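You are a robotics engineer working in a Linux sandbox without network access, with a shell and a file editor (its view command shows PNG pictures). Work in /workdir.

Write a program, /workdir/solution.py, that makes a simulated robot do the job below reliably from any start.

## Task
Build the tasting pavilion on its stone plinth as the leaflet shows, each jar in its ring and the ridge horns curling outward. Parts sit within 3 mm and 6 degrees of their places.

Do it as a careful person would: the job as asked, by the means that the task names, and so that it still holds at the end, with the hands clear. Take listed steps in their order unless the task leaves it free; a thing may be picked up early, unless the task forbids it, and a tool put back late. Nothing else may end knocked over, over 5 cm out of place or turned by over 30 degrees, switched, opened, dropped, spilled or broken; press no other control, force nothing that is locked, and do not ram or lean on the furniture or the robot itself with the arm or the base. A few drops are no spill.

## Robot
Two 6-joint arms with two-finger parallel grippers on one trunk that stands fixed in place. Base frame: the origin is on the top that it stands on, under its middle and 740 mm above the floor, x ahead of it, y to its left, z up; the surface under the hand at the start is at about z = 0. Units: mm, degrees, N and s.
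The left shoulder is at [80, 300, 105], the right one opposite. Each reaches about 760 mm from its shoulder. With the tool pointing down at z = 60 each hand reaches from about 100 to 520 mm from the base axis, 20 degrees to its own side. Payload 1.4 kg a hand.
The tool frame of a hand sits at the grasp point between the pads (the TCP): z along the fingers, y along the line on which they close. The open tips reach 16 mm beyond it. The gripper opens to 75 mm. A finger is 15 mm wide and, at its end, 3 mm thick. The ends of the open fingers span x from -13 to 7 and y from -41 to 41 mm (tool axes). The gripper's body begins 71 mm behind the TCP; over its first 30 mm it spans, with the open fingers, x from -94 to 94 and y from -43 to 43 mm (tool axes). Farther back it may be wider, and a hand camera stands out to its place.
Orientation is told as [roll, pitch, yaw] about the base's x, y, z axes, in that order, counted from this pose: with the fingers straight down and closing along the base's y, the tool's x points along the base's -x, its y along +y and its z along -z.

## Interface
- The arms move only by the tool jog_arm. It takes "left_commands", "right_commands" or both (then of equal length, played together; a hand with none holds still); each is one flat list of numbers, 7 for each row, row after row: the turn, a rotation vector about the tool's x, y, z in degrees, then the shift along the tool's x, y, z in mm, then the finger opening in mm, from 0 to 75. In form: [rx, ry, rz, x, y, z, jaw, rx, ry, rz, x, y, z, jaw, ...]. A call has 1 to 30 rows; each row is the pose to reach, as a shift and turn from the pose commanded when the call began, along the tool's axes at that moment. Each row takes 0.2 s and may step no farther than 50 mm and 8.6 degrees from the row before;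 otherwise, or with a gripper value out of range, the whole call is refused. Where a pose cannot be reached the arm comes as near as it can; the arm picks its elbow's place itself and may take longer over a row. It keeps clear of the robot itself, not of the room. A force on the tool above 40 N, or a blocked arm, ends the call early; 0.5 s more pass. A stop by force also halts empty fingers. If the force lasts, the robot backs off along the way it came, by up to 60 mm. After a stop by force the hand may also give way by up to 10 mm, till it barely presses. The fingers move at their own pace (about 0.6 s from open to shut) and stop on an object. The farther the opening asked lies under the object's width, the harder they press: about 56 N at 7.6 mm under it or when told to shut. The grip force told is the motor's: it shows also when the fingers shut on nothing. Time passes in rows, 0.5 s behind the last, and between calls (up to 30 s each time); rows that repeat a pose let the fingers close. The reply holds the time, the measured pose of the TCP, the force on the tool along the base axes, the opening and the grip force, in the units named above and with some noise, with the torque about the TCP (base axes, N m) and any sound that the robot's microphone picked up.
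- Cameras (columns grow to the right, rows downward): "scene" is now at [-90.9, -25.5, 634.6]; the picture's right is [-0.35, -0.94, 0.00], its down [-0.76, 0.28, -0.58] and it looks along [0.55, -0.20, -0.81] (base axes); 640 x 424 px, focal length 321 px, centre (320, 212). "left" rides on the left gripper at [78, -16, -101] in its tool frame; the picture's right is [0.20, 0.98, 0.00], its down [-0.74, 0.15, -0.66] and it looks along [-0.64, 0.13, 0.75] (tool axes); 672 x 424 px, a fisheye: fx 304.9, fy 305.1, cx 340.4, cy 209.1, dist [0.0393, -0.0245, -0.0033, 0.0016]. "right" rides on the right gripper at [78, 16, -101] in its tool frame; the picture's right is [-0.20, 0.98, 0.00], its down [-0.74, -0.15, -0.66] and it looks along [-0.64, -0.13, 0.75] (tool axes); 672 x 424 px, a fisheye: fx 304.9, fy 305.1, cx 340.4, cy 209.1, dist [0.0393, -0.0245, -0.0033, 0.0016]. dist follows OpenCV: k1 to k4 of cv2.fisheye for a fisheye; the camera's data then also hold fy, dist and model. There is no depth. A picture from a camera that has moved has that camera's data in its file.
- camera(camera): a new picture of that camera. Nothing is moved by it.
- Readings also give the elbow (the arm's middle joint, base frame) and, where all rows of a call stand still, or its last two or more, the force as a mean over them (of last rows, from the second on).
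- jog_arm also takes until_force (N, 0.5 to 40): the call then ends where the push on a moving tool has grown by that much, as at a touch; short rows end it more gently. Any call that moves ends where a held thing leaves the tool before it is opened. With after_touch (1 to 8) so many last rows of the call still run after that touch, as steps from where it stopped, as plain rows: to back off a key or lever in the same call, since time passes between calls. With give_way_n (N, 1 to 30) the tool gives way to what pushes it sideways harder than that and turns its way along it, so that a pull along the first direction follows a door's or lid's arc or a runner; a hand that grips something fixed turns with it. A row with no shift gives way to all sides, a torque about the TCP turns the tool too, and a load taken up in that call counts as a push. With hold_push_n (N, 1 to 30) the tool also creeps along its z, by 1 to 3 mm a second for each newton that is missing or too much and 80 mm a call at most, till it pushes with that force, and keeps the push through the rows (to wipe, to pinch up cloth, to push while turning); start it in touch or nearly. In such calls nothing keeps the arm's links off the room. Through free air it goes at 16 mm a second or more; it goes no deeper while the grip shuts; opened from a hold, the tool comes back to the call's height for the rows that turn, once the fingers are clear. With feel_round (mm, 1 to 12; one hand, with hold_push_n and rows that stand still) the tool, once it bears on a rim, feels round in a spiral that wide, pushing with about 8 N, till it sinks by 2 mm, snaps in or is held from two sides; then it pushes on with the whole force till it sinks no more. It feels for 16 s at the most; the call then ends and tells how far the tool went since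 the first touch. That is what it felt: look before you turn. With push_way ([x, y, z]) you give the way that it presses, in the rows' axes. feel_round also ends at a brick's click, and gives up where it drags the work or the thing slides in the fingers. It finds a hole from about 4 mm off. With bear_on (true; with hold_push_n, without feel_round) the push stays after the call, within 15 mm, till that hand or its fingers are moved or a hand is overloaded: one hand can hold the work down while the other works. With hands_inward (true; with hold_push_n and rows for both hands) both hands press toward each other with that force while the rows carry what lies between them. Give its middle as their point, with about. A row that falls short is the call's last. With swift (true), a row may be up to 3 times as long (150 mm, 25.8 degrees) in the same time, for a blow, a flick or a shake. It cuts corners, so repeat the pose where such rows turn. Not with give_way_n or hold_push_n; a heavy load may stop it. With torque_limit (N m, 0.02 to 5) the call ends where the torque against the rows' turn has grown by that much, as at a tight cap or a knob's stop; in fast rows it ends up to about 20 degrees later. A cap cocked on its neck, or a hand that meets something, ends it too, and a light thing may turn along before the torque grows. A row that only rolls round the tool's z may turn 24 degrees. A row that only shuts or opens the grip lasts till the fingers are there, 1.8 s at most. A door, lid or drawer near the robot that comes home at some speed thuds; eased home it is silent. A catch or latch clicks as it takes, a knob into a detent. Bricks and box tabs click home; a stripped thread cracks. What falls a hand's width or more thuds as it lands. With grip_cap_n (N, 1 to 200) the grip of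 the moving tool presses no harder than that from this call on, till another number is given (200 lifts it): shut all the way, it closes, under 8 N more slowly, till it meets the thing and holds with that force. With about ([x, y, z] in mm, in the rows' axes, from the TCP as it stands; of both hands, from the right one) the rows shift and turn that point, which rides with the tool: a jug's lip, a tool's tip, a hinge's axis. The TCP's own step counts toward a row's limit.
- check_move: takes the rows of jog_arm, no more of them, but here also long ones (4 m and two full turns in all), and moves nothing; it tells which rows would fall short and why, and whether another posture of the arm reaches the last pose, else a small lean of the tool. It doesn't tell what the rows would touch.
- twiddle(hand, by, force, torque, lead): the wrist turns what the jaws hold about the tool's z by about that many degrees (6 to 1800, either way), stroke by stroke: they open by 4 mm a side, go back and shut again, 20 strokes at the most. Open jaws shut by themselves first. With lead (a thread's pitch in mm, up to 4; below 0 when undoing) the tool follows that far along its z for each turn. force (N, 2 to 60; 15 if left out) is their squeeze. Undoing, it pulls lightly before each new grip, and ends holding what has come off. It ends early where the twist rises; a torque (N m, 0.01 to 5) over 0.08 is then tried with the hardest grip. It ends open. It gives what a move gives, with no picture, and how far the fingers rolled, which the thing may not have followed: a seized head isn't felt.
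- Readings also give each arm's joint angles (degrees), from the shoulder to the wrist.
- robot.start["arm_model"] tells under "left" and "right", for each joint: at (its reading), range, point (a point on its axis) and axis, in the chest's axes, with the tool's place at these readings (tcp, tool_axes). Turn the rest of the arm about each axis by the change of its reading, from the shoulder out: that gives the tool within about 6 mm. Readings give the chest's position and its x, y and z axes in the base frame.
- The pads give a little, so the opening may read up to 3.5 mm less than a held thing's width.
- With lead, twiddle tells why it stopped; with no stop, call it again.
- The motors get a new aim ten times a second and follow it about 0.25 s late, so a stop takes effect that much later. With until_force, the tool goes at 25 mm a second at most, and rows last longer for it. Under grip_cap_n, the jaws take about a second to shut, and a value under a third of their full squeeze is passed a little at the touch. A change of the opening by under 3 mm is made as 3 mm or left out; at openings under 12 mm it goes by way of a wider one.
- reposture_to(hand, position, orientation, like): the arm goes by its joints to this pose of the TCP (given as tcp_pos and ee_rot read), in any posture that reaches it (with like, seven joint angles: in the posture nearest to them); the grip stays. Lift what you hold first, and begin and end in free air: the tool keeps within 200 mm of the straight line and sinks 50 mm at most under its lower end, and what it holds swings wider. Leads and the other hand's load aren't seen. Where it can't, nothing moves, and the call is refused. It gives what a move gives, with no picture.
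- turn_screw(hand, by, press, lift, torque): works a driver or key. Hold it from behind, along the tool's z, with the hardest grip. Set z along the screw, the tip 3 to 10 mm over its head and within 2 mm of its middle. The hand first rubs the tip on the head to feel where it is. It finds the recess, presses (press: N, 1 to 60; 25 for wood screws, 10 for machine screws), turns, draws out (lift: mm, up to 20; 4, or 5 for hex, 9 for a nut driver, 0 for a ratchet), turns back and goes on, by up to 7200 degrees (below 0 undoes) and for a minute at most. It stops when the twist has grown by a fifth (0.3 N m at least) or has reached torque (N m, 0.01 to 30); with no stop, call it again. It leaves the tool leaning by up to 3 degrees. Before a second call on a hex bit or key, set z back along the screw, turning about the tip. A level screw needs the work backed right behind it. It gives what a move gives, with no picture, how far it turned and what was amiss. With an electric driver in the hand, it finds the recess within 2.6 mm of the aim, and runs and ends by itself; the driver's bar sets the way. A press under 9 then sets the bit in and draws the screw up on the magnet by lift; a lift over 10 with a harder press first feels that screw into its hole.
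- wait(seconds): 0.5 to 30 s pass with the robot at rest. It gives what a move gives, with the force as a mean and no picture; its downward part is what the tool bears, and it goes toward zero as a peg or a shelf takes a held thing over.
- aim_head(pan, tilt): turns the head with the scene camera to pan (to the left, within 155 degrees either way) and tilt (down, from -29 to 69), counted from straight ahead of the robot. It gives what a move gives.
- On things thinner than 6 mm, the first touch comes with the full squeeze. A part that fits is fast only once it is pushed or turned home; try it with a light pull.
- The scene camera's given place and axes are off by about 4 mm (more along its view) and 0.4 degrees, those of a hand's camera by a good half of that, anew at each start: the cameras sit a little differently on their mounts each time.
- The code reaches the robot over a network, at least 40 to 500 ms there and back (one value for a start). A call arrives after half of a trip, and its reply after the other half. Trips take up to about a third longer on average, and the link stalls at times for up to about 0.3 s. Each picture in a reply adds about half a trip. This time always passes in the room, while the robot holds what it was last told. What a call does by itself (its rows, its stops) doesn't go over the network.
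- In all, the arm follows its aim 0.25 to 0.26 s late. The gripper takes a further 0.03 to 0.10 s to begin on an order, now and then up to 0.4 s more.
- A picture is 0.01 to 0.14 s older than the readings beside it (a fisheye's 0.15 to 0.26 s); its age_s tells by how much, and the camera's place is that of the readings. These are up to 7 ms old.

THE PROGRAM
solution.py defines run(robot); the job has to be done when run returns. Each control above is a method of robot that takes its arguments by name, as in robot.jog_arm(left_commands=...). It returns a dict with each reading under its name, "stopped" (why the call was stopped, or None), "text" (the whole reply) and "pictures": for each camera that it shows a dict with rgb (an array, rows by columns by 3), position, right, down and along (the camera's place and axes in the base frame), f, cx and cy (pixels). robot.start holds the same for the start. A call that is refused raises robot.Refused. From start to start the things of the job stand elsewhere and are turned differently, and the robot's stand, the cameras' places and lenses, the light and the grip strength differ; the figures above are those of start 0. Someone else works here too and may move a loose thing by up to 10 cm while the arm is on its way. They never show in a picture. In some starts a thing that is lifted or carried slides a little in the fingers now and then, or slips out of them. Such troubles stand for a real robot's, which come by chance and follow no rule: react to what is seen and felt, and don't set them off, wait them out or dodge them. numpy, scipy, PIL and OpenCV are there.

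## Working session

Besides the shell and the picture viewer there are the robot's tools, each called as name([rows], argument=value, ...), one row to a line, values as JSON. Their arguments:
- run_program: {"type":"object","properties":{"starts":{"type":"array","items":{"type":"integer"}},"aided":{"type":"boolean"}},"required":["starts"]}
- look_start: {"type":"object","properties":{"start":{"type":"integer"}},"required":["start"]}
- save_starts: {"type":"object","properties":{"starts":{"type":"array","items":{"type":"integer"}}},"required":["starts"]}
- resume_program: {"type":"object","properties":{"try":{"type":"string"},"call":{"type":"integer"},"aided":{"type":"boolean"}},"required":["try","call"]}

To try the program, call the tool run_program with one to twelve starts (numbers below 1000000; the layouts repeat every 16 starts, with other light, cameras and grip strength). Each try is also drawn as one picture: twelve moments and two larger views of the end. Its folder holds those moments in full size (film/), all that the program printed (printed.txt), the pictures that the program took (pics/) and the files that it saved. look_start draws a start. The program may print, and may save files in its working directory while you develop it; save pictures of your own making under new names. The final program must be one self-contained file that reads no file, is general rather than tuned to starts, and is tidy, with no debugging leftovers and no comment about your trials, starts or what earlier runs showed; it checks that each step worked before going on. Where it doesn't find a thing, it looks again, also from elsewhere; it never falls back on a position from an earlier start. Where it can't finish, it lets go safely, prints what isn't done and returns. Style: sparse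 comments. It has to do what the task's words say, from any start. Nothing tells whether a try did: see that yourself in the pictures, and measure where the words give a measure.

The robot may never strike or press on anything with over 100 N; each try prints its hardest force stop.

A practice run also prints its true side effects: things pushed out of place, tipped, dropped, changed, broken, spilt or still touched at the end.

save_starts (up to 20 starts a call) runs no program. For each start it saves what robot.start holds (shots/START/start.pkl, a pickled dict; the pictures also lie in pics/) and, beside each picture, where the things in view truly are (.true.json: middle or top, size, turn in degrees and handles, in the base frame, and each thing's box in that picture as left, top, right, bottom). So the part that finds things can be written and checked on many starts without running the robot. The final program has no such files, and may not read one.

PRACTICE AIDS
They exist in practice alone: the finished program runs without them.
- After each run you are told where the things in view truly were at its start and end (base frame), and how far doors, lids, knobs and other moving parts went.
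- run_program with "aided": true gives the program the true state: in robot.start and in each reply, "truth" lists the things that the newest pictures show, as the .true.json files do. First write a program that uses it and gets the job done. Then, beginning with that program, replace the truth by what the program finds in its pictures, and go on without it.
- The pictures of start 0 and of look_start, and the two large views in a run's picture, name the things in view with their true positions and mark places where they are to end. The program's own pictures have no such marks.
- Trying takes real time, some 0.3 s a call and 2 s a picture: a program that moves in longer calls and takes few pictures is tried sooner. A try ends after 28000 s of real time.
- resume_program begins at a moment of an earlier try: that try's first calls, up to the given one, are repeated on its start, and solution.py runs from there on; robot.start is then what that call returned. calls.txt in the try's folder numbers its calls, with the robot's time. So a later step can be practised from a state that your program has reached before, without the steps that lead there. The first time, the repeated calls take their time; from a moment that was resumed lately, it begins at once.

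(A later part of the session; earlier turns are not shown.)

View /workdir/v/a.png

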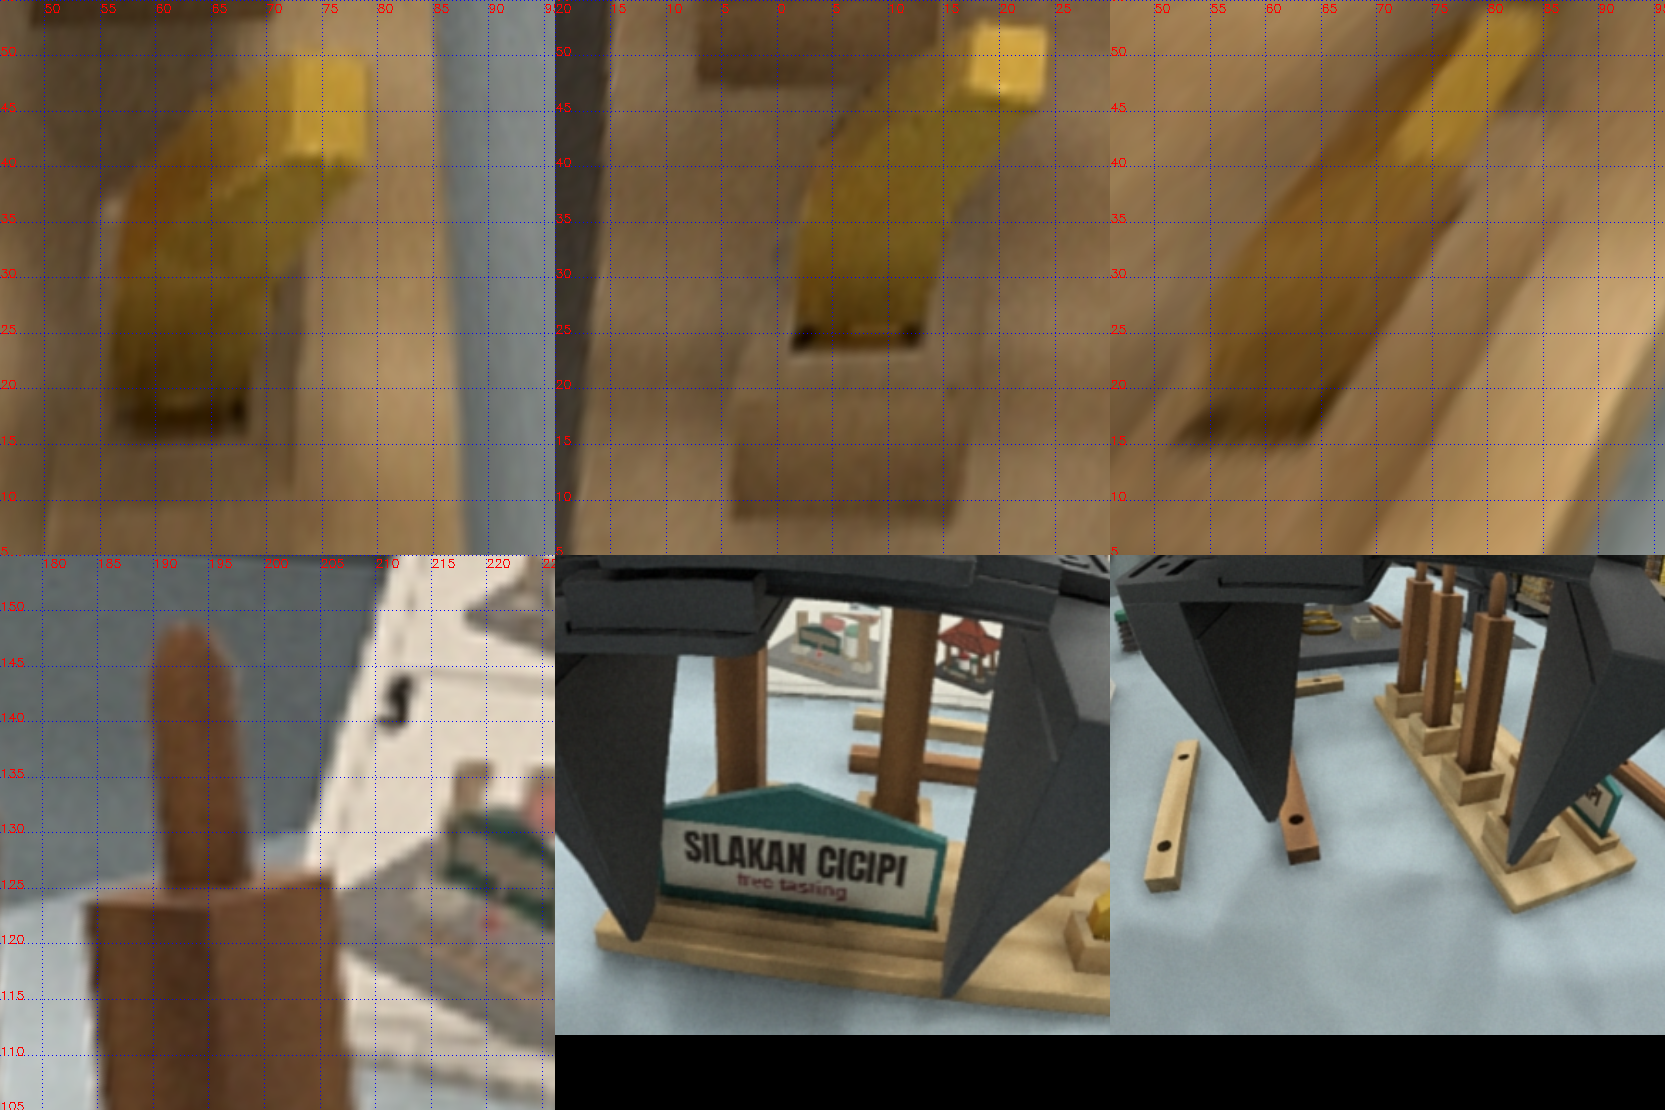

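```bash
cd /workdir; ls; ls dev runs v | head -120; cat dev/kin.py dev/cam.py dev/shape.py dev/aik.py
```

```text
dev
mont.py
pics
runs
shots
solution.py
start0
v
dev:
aik.py
ba.py
cal0.pkl
calx.pkl
cam.py
cams3.pkl
e1.py
e2.py
e3.py
ex.py
grip.pkl
kin.py
lib.py
mont.py
parts0.py
parts1.py
shape.py
t.py
t2.py
t3.py
t4.py
t5.py
t6.py

runs:
002_start0
003_start0
004_start0
005_start0
006_start0

v:
a.png
b.png
left.png
right.png
import numpy as np, cv2
from scipy.spatial.transform import Rotation as Rot
R0=np.diag([-1.,1.,-1.])
def T_(R=np.eye(3),p=(0,0,0)):
    T=np.eye(4);T[:3,:3]=R;T[:3,3]=p;return T
def inv(T):
    return T_(T[:3,:3].T,-T[:3,:3].T@T[:3,3])
def rv(v): return cv2.Rodrigues(np.radians(np.asarray(v,float)))[0]
def vr(R): return np.degrees(Rot.from_matrix(R).as_rotvec())
def Rz(a): return rv([0,0,a])
def Ry(a): return rv([0,a,0])
def Rx(a): return rv([a,0,0])
def read(r,h):
    return T_(Rot.from_euler('xyz',r[h+'_ee_rot'],degrees=True).as_matrix()@R0,r[h+'_tcp_pos'])
def eul(T): return Rot.from_matrix(T[:3,:3]@R0).as_euler('xyz',degrees=True)
def tool(p,az,tilt,roll=0): return T_(Rz(az)@Ry(-tilt)@R0@Rz(roll),p)
IDX=[0,1,3,4,5,6]
class Kin:
    def __init__(s,m,chest=(0,0,105)):
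        s.at=np.array(m['at'])[IDX];s.rng=np.array(m['range'])[IDX]
        s.pt=np.array(m['point'])[IDX]+chest;s.ax=np.array(m['axis'])[IDX]
        s.ax/=np.linalg.norm(s.ax,axis=1)[:,None]
        s.T0=T_(Rot.from_matrix(np.array(m['tool_axes']).T).as_matrix(),np.array(m['tcp'])+chest)
    def fk(s,q,full=False):
        T=np.eye(4);P=[];A=[]
        for i in range(6):
            P.append(T[:3,:3]@s.pt[i]+T[:3,3]);A.append(T[:3,:3]@s.ax[i])
            R=rv(s.ax[i]*(q[i]-s.at[i]));T=T@T_(R,s.pt[i]-R@s.pt[i])
        T=T@s.T0
        return (T,np.array(P),np.array(A)) if full else T
    def ik(s,G,q0=None,n=60,m=0):
        q=np.array(s.at if q0 is None else q0,float)
        for _ in range(n):
            T,P,A=s.fk(q,True)
            e=np.r_[G[:3,3]-T[:3,3],200*np.radians(vr(G[:3,:3]@T[:3,:3].T))]
            if np.linalg.norm(e)<.05:break
            J=np.vstack([np.cross(A,T[:3,3]-P).T,200*A.T])
            d=np.degrees(np.linalg.solve(J.T@J+30*np.eye(6),J.T@e))
            q=np.clip(q+d*min(1,20/np.abs(d).max()),s.rng[:,0]+m,s.rng[:,1]-m)
        return q,np.linalg.norm(e)
class Cam:
    def __init__(s,p):
        s.fish='dist' in p;s.f=np.array([p['f'],p.get('fy',p['f'])]);s.c=np.array([p['cx'],p['cy']]);s.k=np.array(p.get('dist',[0]*4),float)
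        s.T=T_(Rot.from_matrix(np.array([p['right'],p['down'],p['along']]).T).as_matrix(),p['position']);s.rgb=p['rgb']
    def pix(s,X):
        if not s.fish:return X[...,:2]/X[...,2:]*s.f+s.c
        r=np.hypot(X[...,0],X[...,1])+1e-9;t=np.arctan2(r,X[...,2]);t2=t*t;k=s.k
        d=t*(1+t2*(k[0]+t2*(k[1]+t2*(k[2]+t2*k[3]))))
        return X[...,:2]*(d/r)[...,None]*s.f+s.c
    def ray(s,u):
        x=(np.asarray(u,float)-s.c)/s.f
        if not s.fish:
            v=np.concatenate([x,np.ones_like(x[...,:1])],-1);return v/np.linalg.norm(v,axis=-1,keepdims=True)
        d=np.linalg.norm(x,axis=-1)+1e-9;t=d.copy();k=s.k
        for _ in range(8):
            t2=t*t;t=d/(1+t2*(k[0]+t2*(k[1]+t2*(k[2]+t2*k[3]))))
        return np.concatenate([x*(np.sin(t)/d)[...,None],np.cos(t)[...,None]],-1)
    def proj(s,P,T=None):
        T=s.T if T is None else T
        return s.pix((np.asarray(P,float)-T[:3,3])@T[:3,:3])
    def plane(s,O,U,V,w,h,res,T=None):
        a,b=np.meshgrid((np.arange(int(w/res))+.5)*res-w/2,(np.arange(int(h/res))+.5)*res-h/2)
        u=s.proj(np.asarray(O)+a[...,None]*np.asarray(U)+b[...,None]*np.asarray(V),T).astype(np.float32)
        return cv2.remap(s.rgb,u[...,0],u[...,1],cv2.INTER_CUBIC)
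def rect(a,b,z,x=0,y=0): return np.array([[x-a/2,y-b/2,z],[x+a/2,y-b/2,z],[x+a/2,y+b/2,z],[x-a/2,y+b/2,z]],float)
def circ(d,z,x=0,y=0,n=24):
    t=np.arange(n)*2*np.pi/n;r=d/2*(1+(np.pi/n)**2/3)
    return np.c_[x+r*np.cos(t),y+r*np.sin(t),np.full(n,z)]
def loft(rings,mat,caps=(1,1),hide=()): return dict(rings=np.array(rings,float),mat=mat,caps=caps,hide=hide)
def verts(lofts): return np.concatenate([l['rings'].reshape(-1,3) for l in lofts])
class Shape:
    def __init__(s,lofts,gap=3.):
        s.V=verts(lofts);faces=[];o=0;soft=set();hid=set();mats=[]
        for l in lofts:
            m,n=l['rings'].shape[:2];k=len(faces)
            for a in range(m-1):
                for i in range(n):
                    j=(i+1)%n;faces.append([o+a*n+i,o+a*n+j,o+a*n+n+j,o+a*n+n+i])
            if l['caps'][0]:faces.append([o+i for i in range(n)][::-1])
            if l['caps'][1]:faces.append([o+(m-1)*n+i for i in range(n)])
            for a in l['hide']:hid|={o+a*n+i for i in range(n)}
            mats+=[l['mat']]*(len(faces)-k);o+=m*n
        N=[];E={};tri=[];s.tf=[]
        for k,f in enumerate(faces):
            p=s.V[f];v=np.cross(p,np.roll(p,-1,0)).sum(0);N.append(v/(np.linalg.norm(v)+1e-9))
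            for a,b in zip(f,f[1:]+f[:1]):E.setdefault((min(a,b),max(a,b)),[]).append(k)
            tri+=[[f[0],f[i],f[i+1]] for i in range(1,len(f)-1)];s.tf+=[k]*(len(f)-2)
        s.tri=s.V[np.array(tri)];N=np.array(N);rows=[]
        for (a,b),fs in E.items():
            if a in hid and b in hid:continue
            n=max(1,int(round(np.linalg.norm(s.V[a]-s.V[b])/gap)))
            rows+=[(a,b,(i+.5)/n,fs[0],fs[-1]) for i in range(n)]
        rows=np.array(rows);s.a,s.b,f1,f2=(rows[:,i].astype(int) for i in(0,1,3,4));s.t=rows[:,2:3]
        s.P=s.pts(s.V);s.D=s.V[s.b]-s.V[s.a];s.D/=np.linalg.norm(s.D,axis=1)[:,None]+1e-9
        s.n1,s.n2=N[f1],N[f2];s.sharp=((s.n1*s.n2).sum(1)<.85)|(f1==f2);s.mat=np.array(mats)[f1]
        s.mid=(s.V.max(0)+s.V.min(0))/2;s.rad=np.linalg.norm(s.V-s.mid,axis=1).max()
    def pts(s,V): return V[s.a]*(1-s.t)+V[s.b]*s.t
    def blocks(s,eye,P,slack=1.):
        out=np.zeros(len(P),bool);d=P-eye;L=np.linalg.norm(d,axis=1);d=d/L[:,None];c=s.mid-eye
        along=d@c;i=np.flatnonzero((c@c-along**2<s.rad**2)&(along-s.rad<L))
        if not len(i):return out
        A=s.tri-eye;n=np.cross(A[:,1]-A[:,0],A[:,2]-A[:,0]);h=(n*A[:,0]).sum(1);k=h<0;A,n,h=A[k],n[k],h[k]
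        d=d[i];hit=np.ones((len(i),len(A)),bool)
        for a in range(3):hit&=d@np.cross(A[:,a],A[:,(a+1)%3]).T<0
        hit&=(d@n.T)*(L[i,None]-slack)<h
        out[i]=hit.any(1);return out
def app(T,P): return P@T[:3,:3].T+T[:3,3]
def visible(cam,shape,T,others=()):
    eye=inv(T)[:3,3];v=eye-shape.P;v/=np.linalg.norm(v,axis=1)[:,None]
    a,b=(shape.n1*v).sum(1),(shape.n2*v).sum(1)
    rim=(a>0)!=(b>0)
    i=np.flatnonzero(rim|(shape.sharp&(a>0)&(b>0)))
    X=app(T,shape.P[i]);u=cam.pix(X);h,w=cam.rgb.shape[:2]
    ok=(X[:,2]>5)&(u[:,0]>3)&(u[:,0]<w-4)&(u[:,1]>3)&(u[:,1]<h-4)
    if cam.fish:ok&=np.linalg.norm(u-cam.c,axis=1)<325
    i=i[ok];i=i[~shape.blocks(eye,shape.P[i])]
    for sh,To in others:
        i=i[~sh.blocks(inv(To)[:3,3],app(inv(To)@T,shape.P[i]),.3)]
    return i,rim[i]
def normals(cam,X,D):
    u=cam.pix(X);t=cam.pix(X+D*.5)-u;l=np.linalg.norm(t,axis=1)[:,None]+1e-9;t/=l
    return u,np.c_[-t[:,1],t[:,0]]
def profile(img,u,n,R):
    o=np.arange(-R-1,R+1.01,.5);t=np.c_[n[:,1],-n[:,0]];acc=0
    for k in(-1.2,0,1.2):
        g=((u+k*t)[:,None]+o[None,:,None]*n[:,None]).astype(np.float32)
        acc=acc+cv2.remap(img,g[...,0],g[...,1],cv2.INTER_LINEAR,borderMode=cv2.BORDER_REPLICATE)
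    return o,acc/3
def edges(cam,u,n,R):
    if not hasattr(cam,'img'):cam.img=cv2.GaussianBlur(cam.rgb.astype(np.float32),(0,0),.5)
    o,p=profile(cam.img,u,n,R)
    g=np.linalg.norm(p[:,2:]-p[:,:-2],axis=2);m=g[:,1:-1];l,r=g[:,:-2],g[:,2:]
    peak=(m>=l)&(m>r)
    off=o[2:-2]+.25*(l-r)/np.minimum(l+r-2*m,-1e-6)*peak
    return off,peak*(m**2/(m**2+12**2))*(m>3.5)
def soft(off,w,at,sig):
    d=off-at[:,None];k=w*np.exp(-d*d/(2*sig*sig));t=k.sum(1)
    return (k*d).sum(1)/(t+1e-9),t/(t+.25)
def step(T,d,c=(0,0,0)):
    R=rv(d[3:]);c=np.asarray(c,float);return T@T_(R,d[:3]+c-R@c)
def draw(cam,items,scale=2,flip=True,box=None):
    im=cv2.resize(np.ascontiguousarray(cam.rgb[...,::-1]),None,fx=scale,fy=scale,interpolation=cv2.INTER_CUBIC)
    for k,(sh,T) in enumerate(items):
        i,rim=visible(cam,sh,T,items[:k]+items[k+1:])
        for p in cam.pix(app(T,sh.P[i])):
            x,y=np.round((p+.5)*scale-.5).astype(int);im[y:y+1+(scale>2),x:x+1+(scale>2)]=[(0,255,0),(255,0,255),(255,255,0),(0,255,255),(255,0,0)][k%5]
    if flip and cam.fish:im=im[::-1,::-1]
    if box:im=im[box[1]*scale:box[3]*scale,box[0]*scale:box[2]*scale]
    return np.ascontiguousarray(im)
LIMITS=np.array([[-148,173],[-88,118],[2,175],[-88,88],[2,178],[-118,118]],float)
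def turn(axis,a):
    a=np.radians(np.asarray(a,float));T=np.zeros(a.shape+(4,4));i,j=(axis+1)%3,(axis+2)%3
    T[...,axis,axis]=T[...,3,3]=1;T[...,i,i]=T[...,j,j]=np.cos(a);T[...,j,i]=np.sin(a);T[...,i,j]=-np.sin(a);return T
def shift(*p):return T_(p=p)
def links(side,q):
    q=np.asarray(q,float)
    a=shift(60,300*side,0)@turn(2,q[...,0]);b=a@shift(20,0,105)@turn(1,q[...,1]);c=b@shift(0,0,264)@turn(1,q[...,2]-90)
    d=c@shift(245,0,60)@turn(1,q[...,3]-90);e=d@shift(0,0,-74)@turn(0,90-q[...,4]);f=e@turn(2,-q[...,5])@T_(R0,(-44,0,-166.3))
    return a,b,c,d,e,f
def fk(side,q):return links(side,q)[5]
def ik(side,T):
    z=T[...,:3,2];W=T[...,:3,3]-44*T[...,:3,0]-166.3*z-[60,300*side,105]
    a=np.arctan2(W[...,1],W[...,0]);c,s=np.cos(a),np.sin(a)
    zr,zy=z[...,0]*c+z[...,1]*s,z[...,1]*c-z[...,0]*s
    pitch=np.arctan2(-zr,-z[...,2]);r=np.hypot(W[...,0],W[...,1])-20+74*np.sin(pitch);h=W[...,2]+74*np.cos(pitch)
    l2=np.hypot(245,60);k=(r*r+h*h-264**2-l2**2)/(2*264*l2);bend=np.arccos(np.clip(k,-1,1))
    q2=np.degrees(np.arctan2(r,h)-np.arctan2(l2*np.sin(bend),264+l2*np.cos(bend)));q3=np.degrees(bend+np.arctan2(60,245))
    q=np.stack([np.degrees(a),q2,q3,180+np.degrees(pitch)-q2-q3,90-np.degrees(np.arcsin(np.clip(zy,-1,1))),0*a],-1)
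    R=np.swapaxes((turn(2,q[...,0])@turn(1,np.degrees(pitch))@turn(0,90-q[...,4]))[...,:3,:3],-1,-2)@T[...,:3,:3]@R0
    q[...,5]=-np.degrees(np.arctan2(R[...,1,0],R[...,0,0]))
    lim=LIMITS.copy()
    if side>0:lim[0]=-lim[0,::-1]
    room=np.minimum(q-lim[:,0],lim[:,1]-q).min(-1)
    return q,np.where(abs(k)<1,np.minimum(room,np.degrees(bend)-12),-99)
```

```bash
cd /workdir/dev; cat ba.py parts0.py parts1.py t2.py t4.py t5.py t6.py ex.py mont.py
```

```text
from lib import *
import pickle
from mont import mont
np.set_printoptions(precision=2,suppress=True,linewidth=170)
class Body:
    def __init__(s,fn,T,free=(0,1,5),name='',gap=3.): s.fn=fn;s.T=T;s.free=list(free);s.name=name;s.gap=gap
def ba(cams,bodies,par,free,sigs=(6,4,3,2,1.5,1,1,.8,.8,.8),camfree=True,occ=None,quiet=False,par_from=2.1,camprior=(30,8)):
    """cams have .T (updated in place)"""
    nc=6*len(cams) if camfree else 0;ob=np.cumsum([nc]+[len(b.free) for b in bodies]);npar=ob[-1]+len(free)
    for sig in sigs:
        H=np.zeros((npar,npar));g=np.zeros(npar);cache={};stat=[]
        for b in bodies:
            if b.fn not in cache:
                sh=Shape(b.fn(par),b.gap);dP=[]
                for k in free:
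                    q=dict(par);q[k]+=.01;dP.append((sh.pts(verts(b.fn(q)))-sh.P)/.01)
                cache[b.fn]=(sh,np.array(dP).reshape(len(free),len(sh.P),3))
            b.sh,b.dP=cache[b.fn]
        for ci,c in enumerate(cams):
            items=[(b.sh,inv(c.T)@(b.T[ci] if isinstance(b.T,dict) else b.T)) for b in bodies];tot=0;cnt=0;e2=0
            ex=occ(c) if occ else []
            for bi,b in enumerate(bodies):
                if hasattr(c,'only') and b.name not in c.only:continue
                sh,T=items[bi];i,rim=visible(c,sh,T,items[:bi]+items[bi+1:]+ex)
                if len(i)<3:continue
                X=app(T,sh.P[i]);u,n=normals(c,X,sh.D[i]@T[:3,:3].T)
                off,w=edges(c,u,n,int(2.5*sig+2));r,w=soft(off,w,np.zeros(len(i)),sig)
                G=np.stack([((c.pix(X+np.eye(3)[k]*.01)-u)*n).sum(1)/.01 for k in range(3)],1)
                J=np.zeros((len(i),npar))
                if camfree:J[:,6*ci:6*ci+6]=-np.c_[G,np.radians(np.cross(X,G))]
                Gb=G@T[:3,:3];J[:,ob[bi]:ob[bi+1]]=np.c_[Gb,np.radians(np.cross(sh.P[i],Gb))][:,b.free]
                if sig<par_from:J[:,ob[-1]:]=np.einsum('kij,ij->ik',b.dP[:,i],Gb)
                H+=J.T@(J*w[:,None]);g+=J.T@(w*r);tot+=w.sum();cnt+=len(w);e2+=(w*r*r).sum()
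            stat.append((cnt,round(tot/max(cnt,1),2),round(np.sqrt(e2/(tot+1e-9)),2)))
        if camfree:
            for ci,c in enumerate(cams):
                if hasattr(c,'T0'):
                    D=inv(c.T)@c.T0;W=np.r_[[1/c.sd[0]**2]*3,[1/c.sd[1]**2]*3]*2;k=np.arange(6*ci,6*ci+6)
                    H[k,k]+=W;g[k]+=W*np.r_[D[:3,3],vr(D[:3,:3])]
        H+=np.eye(npar)*.3;d=np.linalg.solve(H,g)
        if camfree:
            for ci,c in enumerate(cams):c.T=step(c.T,d[6*ci:6*ci+6])
        for bi,b in enumerate(bodies):
            e=np.zeros(6);e[b.free]=d[ob[bi]:ob[bi+1]];b.T=step(b.T,e)
        for k,v in zip(free,d[ob[-1]:]):par[k]+=v
    if not quiet:
        sd=np.sqrt(np.diag(np.linalg.inv(H)))[ob[-1]:]*.5
        print(' '.join(f'{a}/{b}/{c}' for a,b,c in stat));print(', '.join(f'{k}={par[k]:.2f}({s:.2f})' for k,s in zip(free,sd)))
    return stat
def score(c,items,sig=1.5):
    t=0
    for k,(sh,T) in enumerate(items):
        i,rim=visible(c,sh,T)
        if len(i)<3:continue
        u,n=normals(c,app(T,sh.P[i]),sh.D[i]@T[:3,:3].T);off,w=edges(c,u,n,4);t+=soft(off,w,np.zeros(len(i)),sig)[1].sum()
    return t
def coarse(c,bodies,par,R=45,occ=None):
    """image-shift + roll search"""
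    g=cv2.GaussianBlur(c.rgb.astype(np.float32),(0,0),1.5)
    gx,gy=cv2.Sobel(g,cv2.CV_32F,1,0)/8,cv2.Sobel(g,cv2.CV_32F,0,1)/8
    maps=[]
    for a in np.arange(8)*np.pi/8:
        m=np.linalg.norm(gx*np.cos(a)+gy*np.sin(a),axis=2)-np.linalg.norm(-gx*np.sin(a)+gy*np.cos(a),axis=2);m=np.maximum(m,0)
        maps.append(cv2.GaussianBlur(m/(m+5),(0,0),1.5))
    maps=np.array(maps);X=[];D=[]
    items=[(Shape(b.fn(par),5),inv(c.T)@b.T) for b in bodies]
    for k,(sh,T) in enumerate(items):
        i,_=visible(c,sh,T,items[:k]+items[k+1:]+(occ(c) if occ else []));X.append(app(T,sh.P[i]));D.append(sh.D[i]@T[:3,:3].T)
    X=np.concatenate(X);D=np.concatenate(D);best=(-1,)
    for rz in np.arange(-6,6.1,1.5):
      for rx in np.arange(-7,7.1,.7):
        for ry in np.arange(-7,7.1,.7):
            Rm=rv([rx,ry,rz])
            if ry==-7:u,n=normals(c,X@rv([rx,0,rz]).T,D);k=np.round(np.arctan2(n[:,1],n[:,0])/np.pi*8).astype(int)%8
            u=np.round(c.pix(X@Rm.T)).astype(int);s=maps[k,u[:,1].clip(0,423),u[:,0].clip(0,c.rgb.shape[1]-1)].sum()
            if s>best[0]:best=(s,Rm)
    c.T=c.T@T_(best[1].T)
def show(cams,bodies,par,out='../v/a.png',cols=2,scale=2,box=None,occ=None):
    mont([draw(c,[(Shape(b.fn(par),b.gap),inv(c.T)@b.T) for b in bodies],scale,box=box[k] if isinstance(box,list) else box) for k,c in enumerate(cams)],out,cols,1)
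from lib import *
PAR=dict(h=16,x0=12.5,sx=48,sy=70,sb=32,st=26,si=19.5,sh=39,ro=54,ri=48,ry=27,rh=24,kx=-82.5,ka=15,kb=100,kh=27,kia=8,kib=94,L=250,W=195,sj=17,sc=3,bev=1)
def plinth(p):
    o=[loft([rect(p['W'],p['L'],p['bev']),rect(p['W'],p['L'],p['h']-p['bev'])],'stone')]
    for a in(-1,1):
        for b in(-1,1):
            x,y=p['x0']+a*p['sx'],b*p['sy']
            o.append(loft([rect(w,w,z,x,y) for w,z in((p['sb'],p['h']),(p['st'],p['sh']),(p['si'],p['sh']),(p['sj'],p['sh']-p['sc']),(p['sj'],p['h']))],'sand',(0,0),hide=(3,4)))
        o.append(loft([circ(d,z,p['x0'],a*p['ry']) for d,z in((p['ro'],p['h']),(p['ro'],p['rh']),(p['ri'],p['rh']),(p['ri'],p['h']))],'gold',(0,0)))
    o.append(loft([rect(a,b,z,p['kx']) for a,b,z in((p['ka'],p['kb'],p['h']),(p['ka'],p['kb'],p['kh']),(p['kia'],p['kib'],p['kh']),(p['kia']-2,p['kib']-2,p['kh']-3),(p['kia']-2,p['kib']-2,p['h']))],'teak',(0,0),hide=(3,4)))
    return o
from lib import *
PW=dict(a=176,b=224,z0=9,z1=12,a2=46,b2=90,z2=46,ca=48,cb=92,z3=60,pa=28,pb=66,pz=46,ua=150,ub=190)
def wide(p):
    return [loft([rect(p['a'],p['b'],p['z0']),rect(p['a'],p['b'],p['z1']),rect(p['a2'],p['b2'],p['z2'])],'tile'),
      loft([rect(p['ca'],p['cb'],p['z2']),rect(p['ca'],p['cb'],p['z3']),rect(p['pa'],p['pb'],p['z3']),rect(p['pa']-3,p['pb']-3,p['z3']-3),rect(p['pa']-3,p['pb']-3,p['pz'])],'teak',(0,0),hide=(3,4))]
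PS=dict(a=62,b=104,z0=10,z1=13,a2=16,b2=66,z2=60,ca=16,cb=68,z3=74,hy=24,ha=11,hb=13)
def steep(p):
    return [loft([rect(p['a'],p['b'],p['z0']),rect(p['a'],p['b'],p['z1']),rect(p['a2'],p['b2'],p['z2'])],'tile'),
      loft([rect(p['ca'],p['cb'],p['z2']),rect(p['ca'],p['cb'],p['z3'])],'teak')]+[loft([rect(p['ha']+1,p['hb']+1,p['z3']+.01,0,s*p['hy']),rect(p['ha'],p['hb'],p['z3']+.02,0,s*p['hy']),rect(p['ha'],p['hb'],p['z3']-9,0,s*p['hy'])],'teak',(0,0),hide=(0,2)) for s in(-1,1)]
PJ=dict(d=44,z0=52,z1=63,g=42)
def jar(p): return [loft([circ(p['d'],p['z0']),circ(p['d'],p['z1'])],'lid'),loft([circ(p['g'],0),circ(p['g'],p['z0'])],'glass',hide=(1,))]
from ba import *
from scipy.optimize import least_squares
L=pickle.load(open('../runs/003_start0/log.pkl','rb'))
ids,Ts,T0=pickle.load(open('cal0.pkl','rb'))
Mt=T_(rv([-29.53,-36.3,96.8]),[78.4,16,-100.9])
Q=np.array([ik(-1,T@inv(Mt))[0] for T in T0]);Ts=np.array(Ts)
def grav(q):
    a,b,c,d,e,f=links(-1,q);P=[a[:3,3],b[:3,3],c[:3,3],d[:3,3],e[:3,3],e[:3,3]];A=[a[:3,2],b[:3,1],c[:3,1],d[:3,1],-e[:3,0],-e[:3,2]]
    pts=[(P[1]+P[2])/2,(P[2]+P[3])/2,P[3],app(d,np.array([60,0,-74.])),app(f,np.array([-40,0,-110.]))];ms=[1.5,1.,.4,.4,.8];par=[1,2,3,3,5]
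    return np.array([sum(m*9.81e-3*np.cross(p-P[j],[0,0,-1])@A[j] for p,m,o in zip(pts,ms,par) if o>=j) for j in range(6)])
G=np.array([grav(q) for q in Q]);print(G.mean(0),G.std(0))
def res(x,w):
    F=step(np.eye(4),x[12:18],[307,-300,0])@fk(-1,Q+x[:6]+x[18:24]*G)@step(Mt,x[6:12])
    r=np.array([np.r_[app(f,np.array([0,0,200.]))-app(T,np.array([0,0,200.])),3*vr(f[:3,:3]@T[:3,:3].T)] for f,T in zip(F,Ts)])
    res.r=r
    return np.r_[np.ravel(r),x*np.r_[[.05]*6,[.03]*3,[.5]*3,[w[0]]*3,[w[1]]*3,[w[2]]*6]]
for w in((10,100,100),(.02,100,100),(.02,.1,100),(10,100,.2),(.02,100,.2),(.02,.1,.2)):
    s=least_squares(res,np.zeros(24),args=(w,),loss='soft_l1');res(s.x,w);print(w,res.r.std(0),res.r.mean(0),*s.x.reshape(4,6))
pickle.dump(s.x,open('calx.pkl','wb'))
x=s.x;out={}
for i,e in enumerate(L):
    if e['cam']=='right':
        q=ik(-1,Cam(e['pic']).T@inv(Mt))[0];F=step(np.eye(4),x[12:18],[307,-300,0])@fk(-1,q+x[:6]+x[18:24]*grav(q));out[i]=(F@step(Mt,x[6:12]),F)
pickle.dump(out,open('cams3.pkl','wb'))
from ba import *
L=pickle.load(open('../runs/003_start0/log.pkl','rb'))
MOUNT={'right':T_(rv([-29.53,-36.3,96.8]),[78.4,16,-100.9]),'left':T_(rv([-34.35,-27.99,74.7]),[77.1,-17,-100.4])}
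P=dict(f0=5.5,f1=6,f2=6.8,b0=-6,b1=-32,b2=-70,i0=0,i2=2.3,o0=2,o1=7.5,o2=25,z0=16,z1=-10,z2=-52,e1=0)
def finger(p):
    t=(p['z0']-p['z1'])/(p['z0']-p['z2']);i1=p['i0']+t*(p['i2']-p['i0']);f1=p['f0']+t*(p['f2']-p['f0']);b1=p['b0']+t*(p['b2']-p['b0'])
    R=[[[b,i,z],[f,i,z],[f,o,z],[b,i+2,z]] for f,b,i,o,z in((p['f2'],p['b2'],p['i2'],p['o2'],p['z2']),(f1,b1,i1,p['o1'],p['z1']),(p['f0'],p['b0'],p['i0'],p['o0'],p['z0']))]
    return [loft(R,'dark',(0,1),hide=(0,))]
def finger2(p):
    l=finger(p)[0];l['rings']=(l['rings']*[1,-1,1])[:,::-1];return [l]
def fit(views,T,P,free,sigs):
    for sig in sigs:
        H=np.eye(6+len(free))*.02;g=np.zeros(len(H));st=[]
        for fn,sg in((finger,1),(finger2,-1)):
            sh=Shape(fn(P),1.5);dP=np.array([(sh.pts(verts(fn({**P,k:P[k]+.01})))-sh.P)/.01 for k in free]).reshape(len(free),len(sh.P),3)
            for c,w in views:
                Tb=inv(T)@shift(0,sg*w/2,0);i,_=visible(c,sh,Tb);i=i[sh.P[i,2]>-45]
                X=app(Tb,sh.P[i]);u,n=normals(c,X,sh.D[i]@Tb[:3,:3].T);off,wt=edges(c,u,n,int(2.5*sig+2));r,wt=soft(off,wt,np.zeros(len(i)),sig)
                G=np.stack([((c.pix(X+np.eye(3)[k]*.01)-u)*n).sum(1)/.01 for k in range(3)],1)
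                J=np.c_[-G,-np.radians(np.cross(X,G)),np.einsum('kij,ij->ik',dP[:,i],G@Tb[:3,:3])]
                H+=J.T@(J*wt[:,None]);g+=J.T@(wt*r);st+=list(zip(wt,r))
        H[3:6,3:6]+=np.eye(3)*(3000 if sig>2 else 5)
        d=np.linalg.solve(H,g);T=step(T,d[:6])
        for k,v in zip(free,d[6:]):P[k]+=v
    st=np.array(st);return T,st[:,0].mean(),np.sqrt((st[:,0]*st[:,1]**2).mean())
dl=lambda h,T:np.r_[(inv(MOUNT[h])@T)[:3,3],vr((inv(MOUNT[h])@T)[:3,:3])]
for h,ids in(('left',range(7,12)),('right',range(0,5))):
    views=[(Cam(L[i]['pic']),L[i]['last'][h+'_grip_width']) for i in ids]
    T,*s=fit(views,step(MOUNT[h],[0,0,8,0,0,0]),P,[],(5,4,3,3,2.5));print(dl(h,T),s)
    T,*s=fit(views,T,P,[k for k in P if k not in('z0','f0','z2','e1')],(2.5,2.5,2,2,2,1.5,1.5,1,1,1,1,.8,.8));print(dl(h,T),s,{k:round(float(v),2) for k,v in P.items()})
c=views[0][0];cv2.imwrite('../v/a.png',(255*(draw(c,[(Shape(finger(P),2),inv(T)@shift(0,37.55,0)),(Shape(finger2(P),2),inv(T)@shift(0,-37.55,0))],3,box=(90,90,560,290))/255.)**.6).astype(np.uint8))
for s in range(16):
    S=pickle.load(open(f'../shots/{s}/start.pkl','rb'))
    for h in MOUNT:
        T,*st=fit([(Cam(S['pictures'][h]),S[h+'_grip_width'])],step(MOUNT[h],[0,0,4,0,0,0]),P,[],(8,8,6,5,4,3,2.5,2,1.5,1,1));print(dl(h,T),np.array(st),end='   ')
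    print()
G=[]
for s in range(16):
    S=pickle.load(open(f'../shots/{s}/start.pkl','rb'))
    for h in MOUNT:
        T,*st=fit([(Cam(S['pictures'][h]),S[h+'_grip_width'])],step(MOUNT[h],[.7,3.5,2.6,1.85,0,0]),P,[],(8,8,6,5,4,3,2.5,2,1.5,1,1))
        if st[0]>.5:D=MOUNT[h]@inv(T)@shift(0,0,0);G.append(np.r_[D[:3,3],vr(D[:3,:3])])
g=np.mean(G,0);print('GAUGE',g,np.std(G,0));D=T_(rv([0,g[4],0]),[g[0],0,g[2]]);print(app(D,verts(finger(P))).round(1).reshape(3,4,3).tolist())
from ba import *
from parts1 import *
L=pickle.load(open('../runs/003_start0/log.pkl','rb'));C=pickle.load(open('cams3.pkl','rb'))
def get(ids):
    o=[]
    for i in ids:
        c=Cam(L[i]['pic']);c.T=shift(0,0,2.3)@C[i][0];c.T0=c.T.copy();c.sd=(.6,.15);c.tool=shift(0,0,2.3)@C[i][1];o.append(c)
    return o
F=np.array([[[-71,4,-54],[7,4,-52],[7,26,-52],[-71,8,-54]],[[-32,1,-11],[7,1,-10],[7,8,-10],[-32,4,-11]],[[-8,-1,17],[7,-1,17],[7,4,17],[-8,3,17]]],float)
FS=[Shape([loft(F,'')]),Shape([loft((F*[1,-1,1])[:,::-1],'')])]
occ=lambda c:[(FS[0],inv(c.T0)@c.tool@shift(0,37.5,0)),(FS[1],inv(c.T0)@c.tool@shift(0,-37.5,0))]
if __name__=='__main__':
    o=[]
    for ids,fn,P,T,fix,sh in((range(49,57),wide,PW,T_(Rz(168+90),[297,-621,0]),('ua','ub','pz'),(0,4)),(range(57,64),steep,PS,T_(Rz(64+90),[562,-542,0]),(),(1,4)),(range(64,68),jar,PJ,T_(p=[503,-306,0]),(),(1,2))):
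        cams=get(ids);B=[Body(fn,T,(0,1,5),gap=2)]
        ba(cams,B,P,[k for k in P if k not in fix],sigs=(4,4,3,3,3,2,2,2,1.5,1.5,1.5,1,1,1,.8,.8),occ=occ,par_from=3.1);print(B[0].T[:3,3],vr(B[0].T[:3,:3]))
        for k in sh:
            c=cams[k];u=[671,423]-c.proj(app(B[0].T,np.array([0,0,40.])));x,y=int(np.clip(u[0]-100,0,470)),int(np.clip(u[1]-75,0,274))
            o.append(draw(c,[(B[0].sh,inv(c.T)@B[0].T)],3,box=(x,y,x+200,y+150)))
    mont(o,'../v/a.png',3,1)
from t5 import *
def grid(c,O,U,V,w,h,res,st):
    im=np.ascontiguousarray(c.plane(O,U,V,w,h,res)[...,::-1]);O=np.array(O,float)
    for v in range(-300,301,st):
        a=int((v-O@U+w/2)/res);b=int((v-O@V+h/2)/res)
        if 0<=a:im[:,a:a+1][::4]=(255,0,0);cv2.putText(im,str(abs(v)),(a,12),0,.4,(0,0,255))
        if 0<=b:im[b:b+1][:,::4]=(255,0,0);cv2.putText(im,str(abs(v)),(0,b),0,.4,(0,0,255))
    return im
if __name__=='__main__':
    cams=get([72,71,73,75,77,78]);print([c.T[:3,3] for c in cams])
    mont([grid(cams[0],[241,-71,30],[0,-1,0],[0,0,-1],50,50,.09,5),grid(cams[2],[235,-5,30],[0,-1,0],[0,0,-1],50,50,.09,5),grid(cams[1],[241,-71,30],[0,-1,0],[0,0,-1],50,50,.09,5),
      grid(cams[5],[290,-34,130],[.6,-.8,0],[0,0,-1],50,50,.09,5),cv2.resize(L[83]['pic']['rgb'][::-1,::-1,::-1][40:300,200:500],(555,480)),cv2.resize(L[86]['pic']['rgb'][::-1,::-1,::-1][60:400,130:520],(555,480))],'../v/a.png',3,1)
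import pickle,time
class X:
    def __init__(s,robot):
        s.r=robot;s.last=robot.start;s.cmd={};s.kin={h:Kin(robot.start['arm_model'][h]) for h in('left','right')}
        s.jaw={'left':75,'right':75};s.log=[];s.n=0
    def sync(s,h,T):
        s.last=s.r.reposture_to(hand=h,position=[float(v) for v in T[:3,3]],orientation=[float(v) for v in eul(T)]);s.cmd[h]=T.copy()
        s.rep(h,'sync')
    def rep(s,h,tag=''):
        M=read(s.last,h);C=s.cmd[h]
        print(tag,h,'t',s.last['clock'],'cmd',np.round(C[:3,3],1),'err',np.round(M[:3,3]-C[:3,3],1),np.round(vr(M[:3,:3]@C[:3,:3].T),1),'F',s.last[h+'_ft_force'],'q',s.last[h+'_joint angles'],'w',s.last[h+'_grip_width'],s.last['stopped'])
    def go(s,h,G,jaw=None,step=35,hold=1,**kw):
        if jaw is not None:s.jaw[h]=jaw
        C=s.cmd[h];D=inv(C)@G;w=vr(D[:3,:3]);n=int(max(1,np.ceil(np.linalg.norm(w)/7),np.ceil(np.linalg.norm(D[:3,3])/step)))
        if n>28:
            s.go(h,C@T_(rv(w/2),D[:3,3]/2),step=step,hold=0);return s.go(h,G,step=step,hold=hold,**kw)
        rows=[]
        for i in list(range(1,n+1))+[n]*hold: rows+=[*(w*i/n),*(D[:3,3]*i/n),s.jaw[h]]
        s.last=s.r.jog_arm(**{h+'_commands':[float(v) for v in rows]},**kw);s.cmd[h]=G.copy()
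        s.rep(h,'go')
        if s.last['stopped']:print(s.last['text'])
        return s.last
    def shot(s,cam,tag=''):
        r=s.r.camera(camera=cam);p=dict(r['pictures'][cam])
        e=dict(tag=tag,cam=cam,pic=p,read={k:v for k,v in r.items() if k not in('pictures',)},last={k:v for k,v in s.last.items() if k not in('pictures',)},cmd={k:v.copy() for k,v in s.cmd.items()})
        s.log.append(e);return e
    def save(s): pickle.dump(s.log,open('log.pkl','wb'))
    def q(s,h): return np.array(s.last[h+'_joint angles'])[IDX]
    def jgo(s,h,G,jaw=None,hold=1,verbose=False):
        k=s.kin[h];q0,e=k.ik(s.cmd[h],s.q(h));q1,e=k.ik(G,q0,m=2)
        if e>.3:q1,e=k.ik(G,None,m=2)
        if e>.3:print('unreachable',G[:3,3]);return False
        if jaw is not None:s.jaw[h]=jaw
        n=1
        while True:
            Ts=[k.fk(q0+(q1-q0)*i/n) for i in range(n+1)]
            if all(np.linalg.norm(a[:3,3]-b[:3,3])<40 and np.linalg.norm(vr(a[:3,:3].T@b[:3,:3]))<8 for a,b in zip(Ts,Ts[1:])):break
            n+=1
        Ts=Ts[1:]+[Ts[-1]]*hold
        while Ts:
            rows=[]
            for T in Ts[:30]:
                D=inv(s.cmd[h])@T;rows+=[*vr(D[:3,:3]),*D[:3,3],s.jaw[h]]
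            s.last=s.r.jog_arm(**{h+'_commands':[float(v) for v in rows]});s.cmd[h]=Ts[:30][-1];Ts=Ts[30:]
            M=read(s.last,h)
            if np.linalg.norm(M[:3,3]-s.cmd[h][:3,3])>8 or s.last['stopped']:
                print('OFF',[l for l in s.last['text'].split('\n') if not l.startswith(('left_','right_','chest','head'))]);s.rep(h);s.sync(h,M);return False
        if verbose:s.rep(h)
        return True
import sys,cv2,numpy as np
def mont(files,out,cols=2,scale=1.0):
    ims=[cv2.imread(f) if isinstance(f,str) else f for f in files]
    ims=[cv2.resize(i,None,fx=scale,fy=scale,interpolation=cv2.INTER_CUBIC if scale>1 else cv2.INTER_AREA) for i in ims]
    h=max(i.shape[0] for i in ims);w=max(i.shape[1] for i in ims)
    rows=(len(ims)+cols-1)//cols
    M=np.zeros((rows*h,cols*w,3),np.uint8)
    for k,i in enumerate(ims):
        M[k//cols*h:k//cols*h+i.shape[0],k%cols*w:k%cols*w+i.shape[1]]=i
    cv2.imwrite(out,M)
if __name__=='__main__':
    mont(sys.argv[4:],sys.argv[1],int(sys.argv[2]),float(sys.argv[3]))
```

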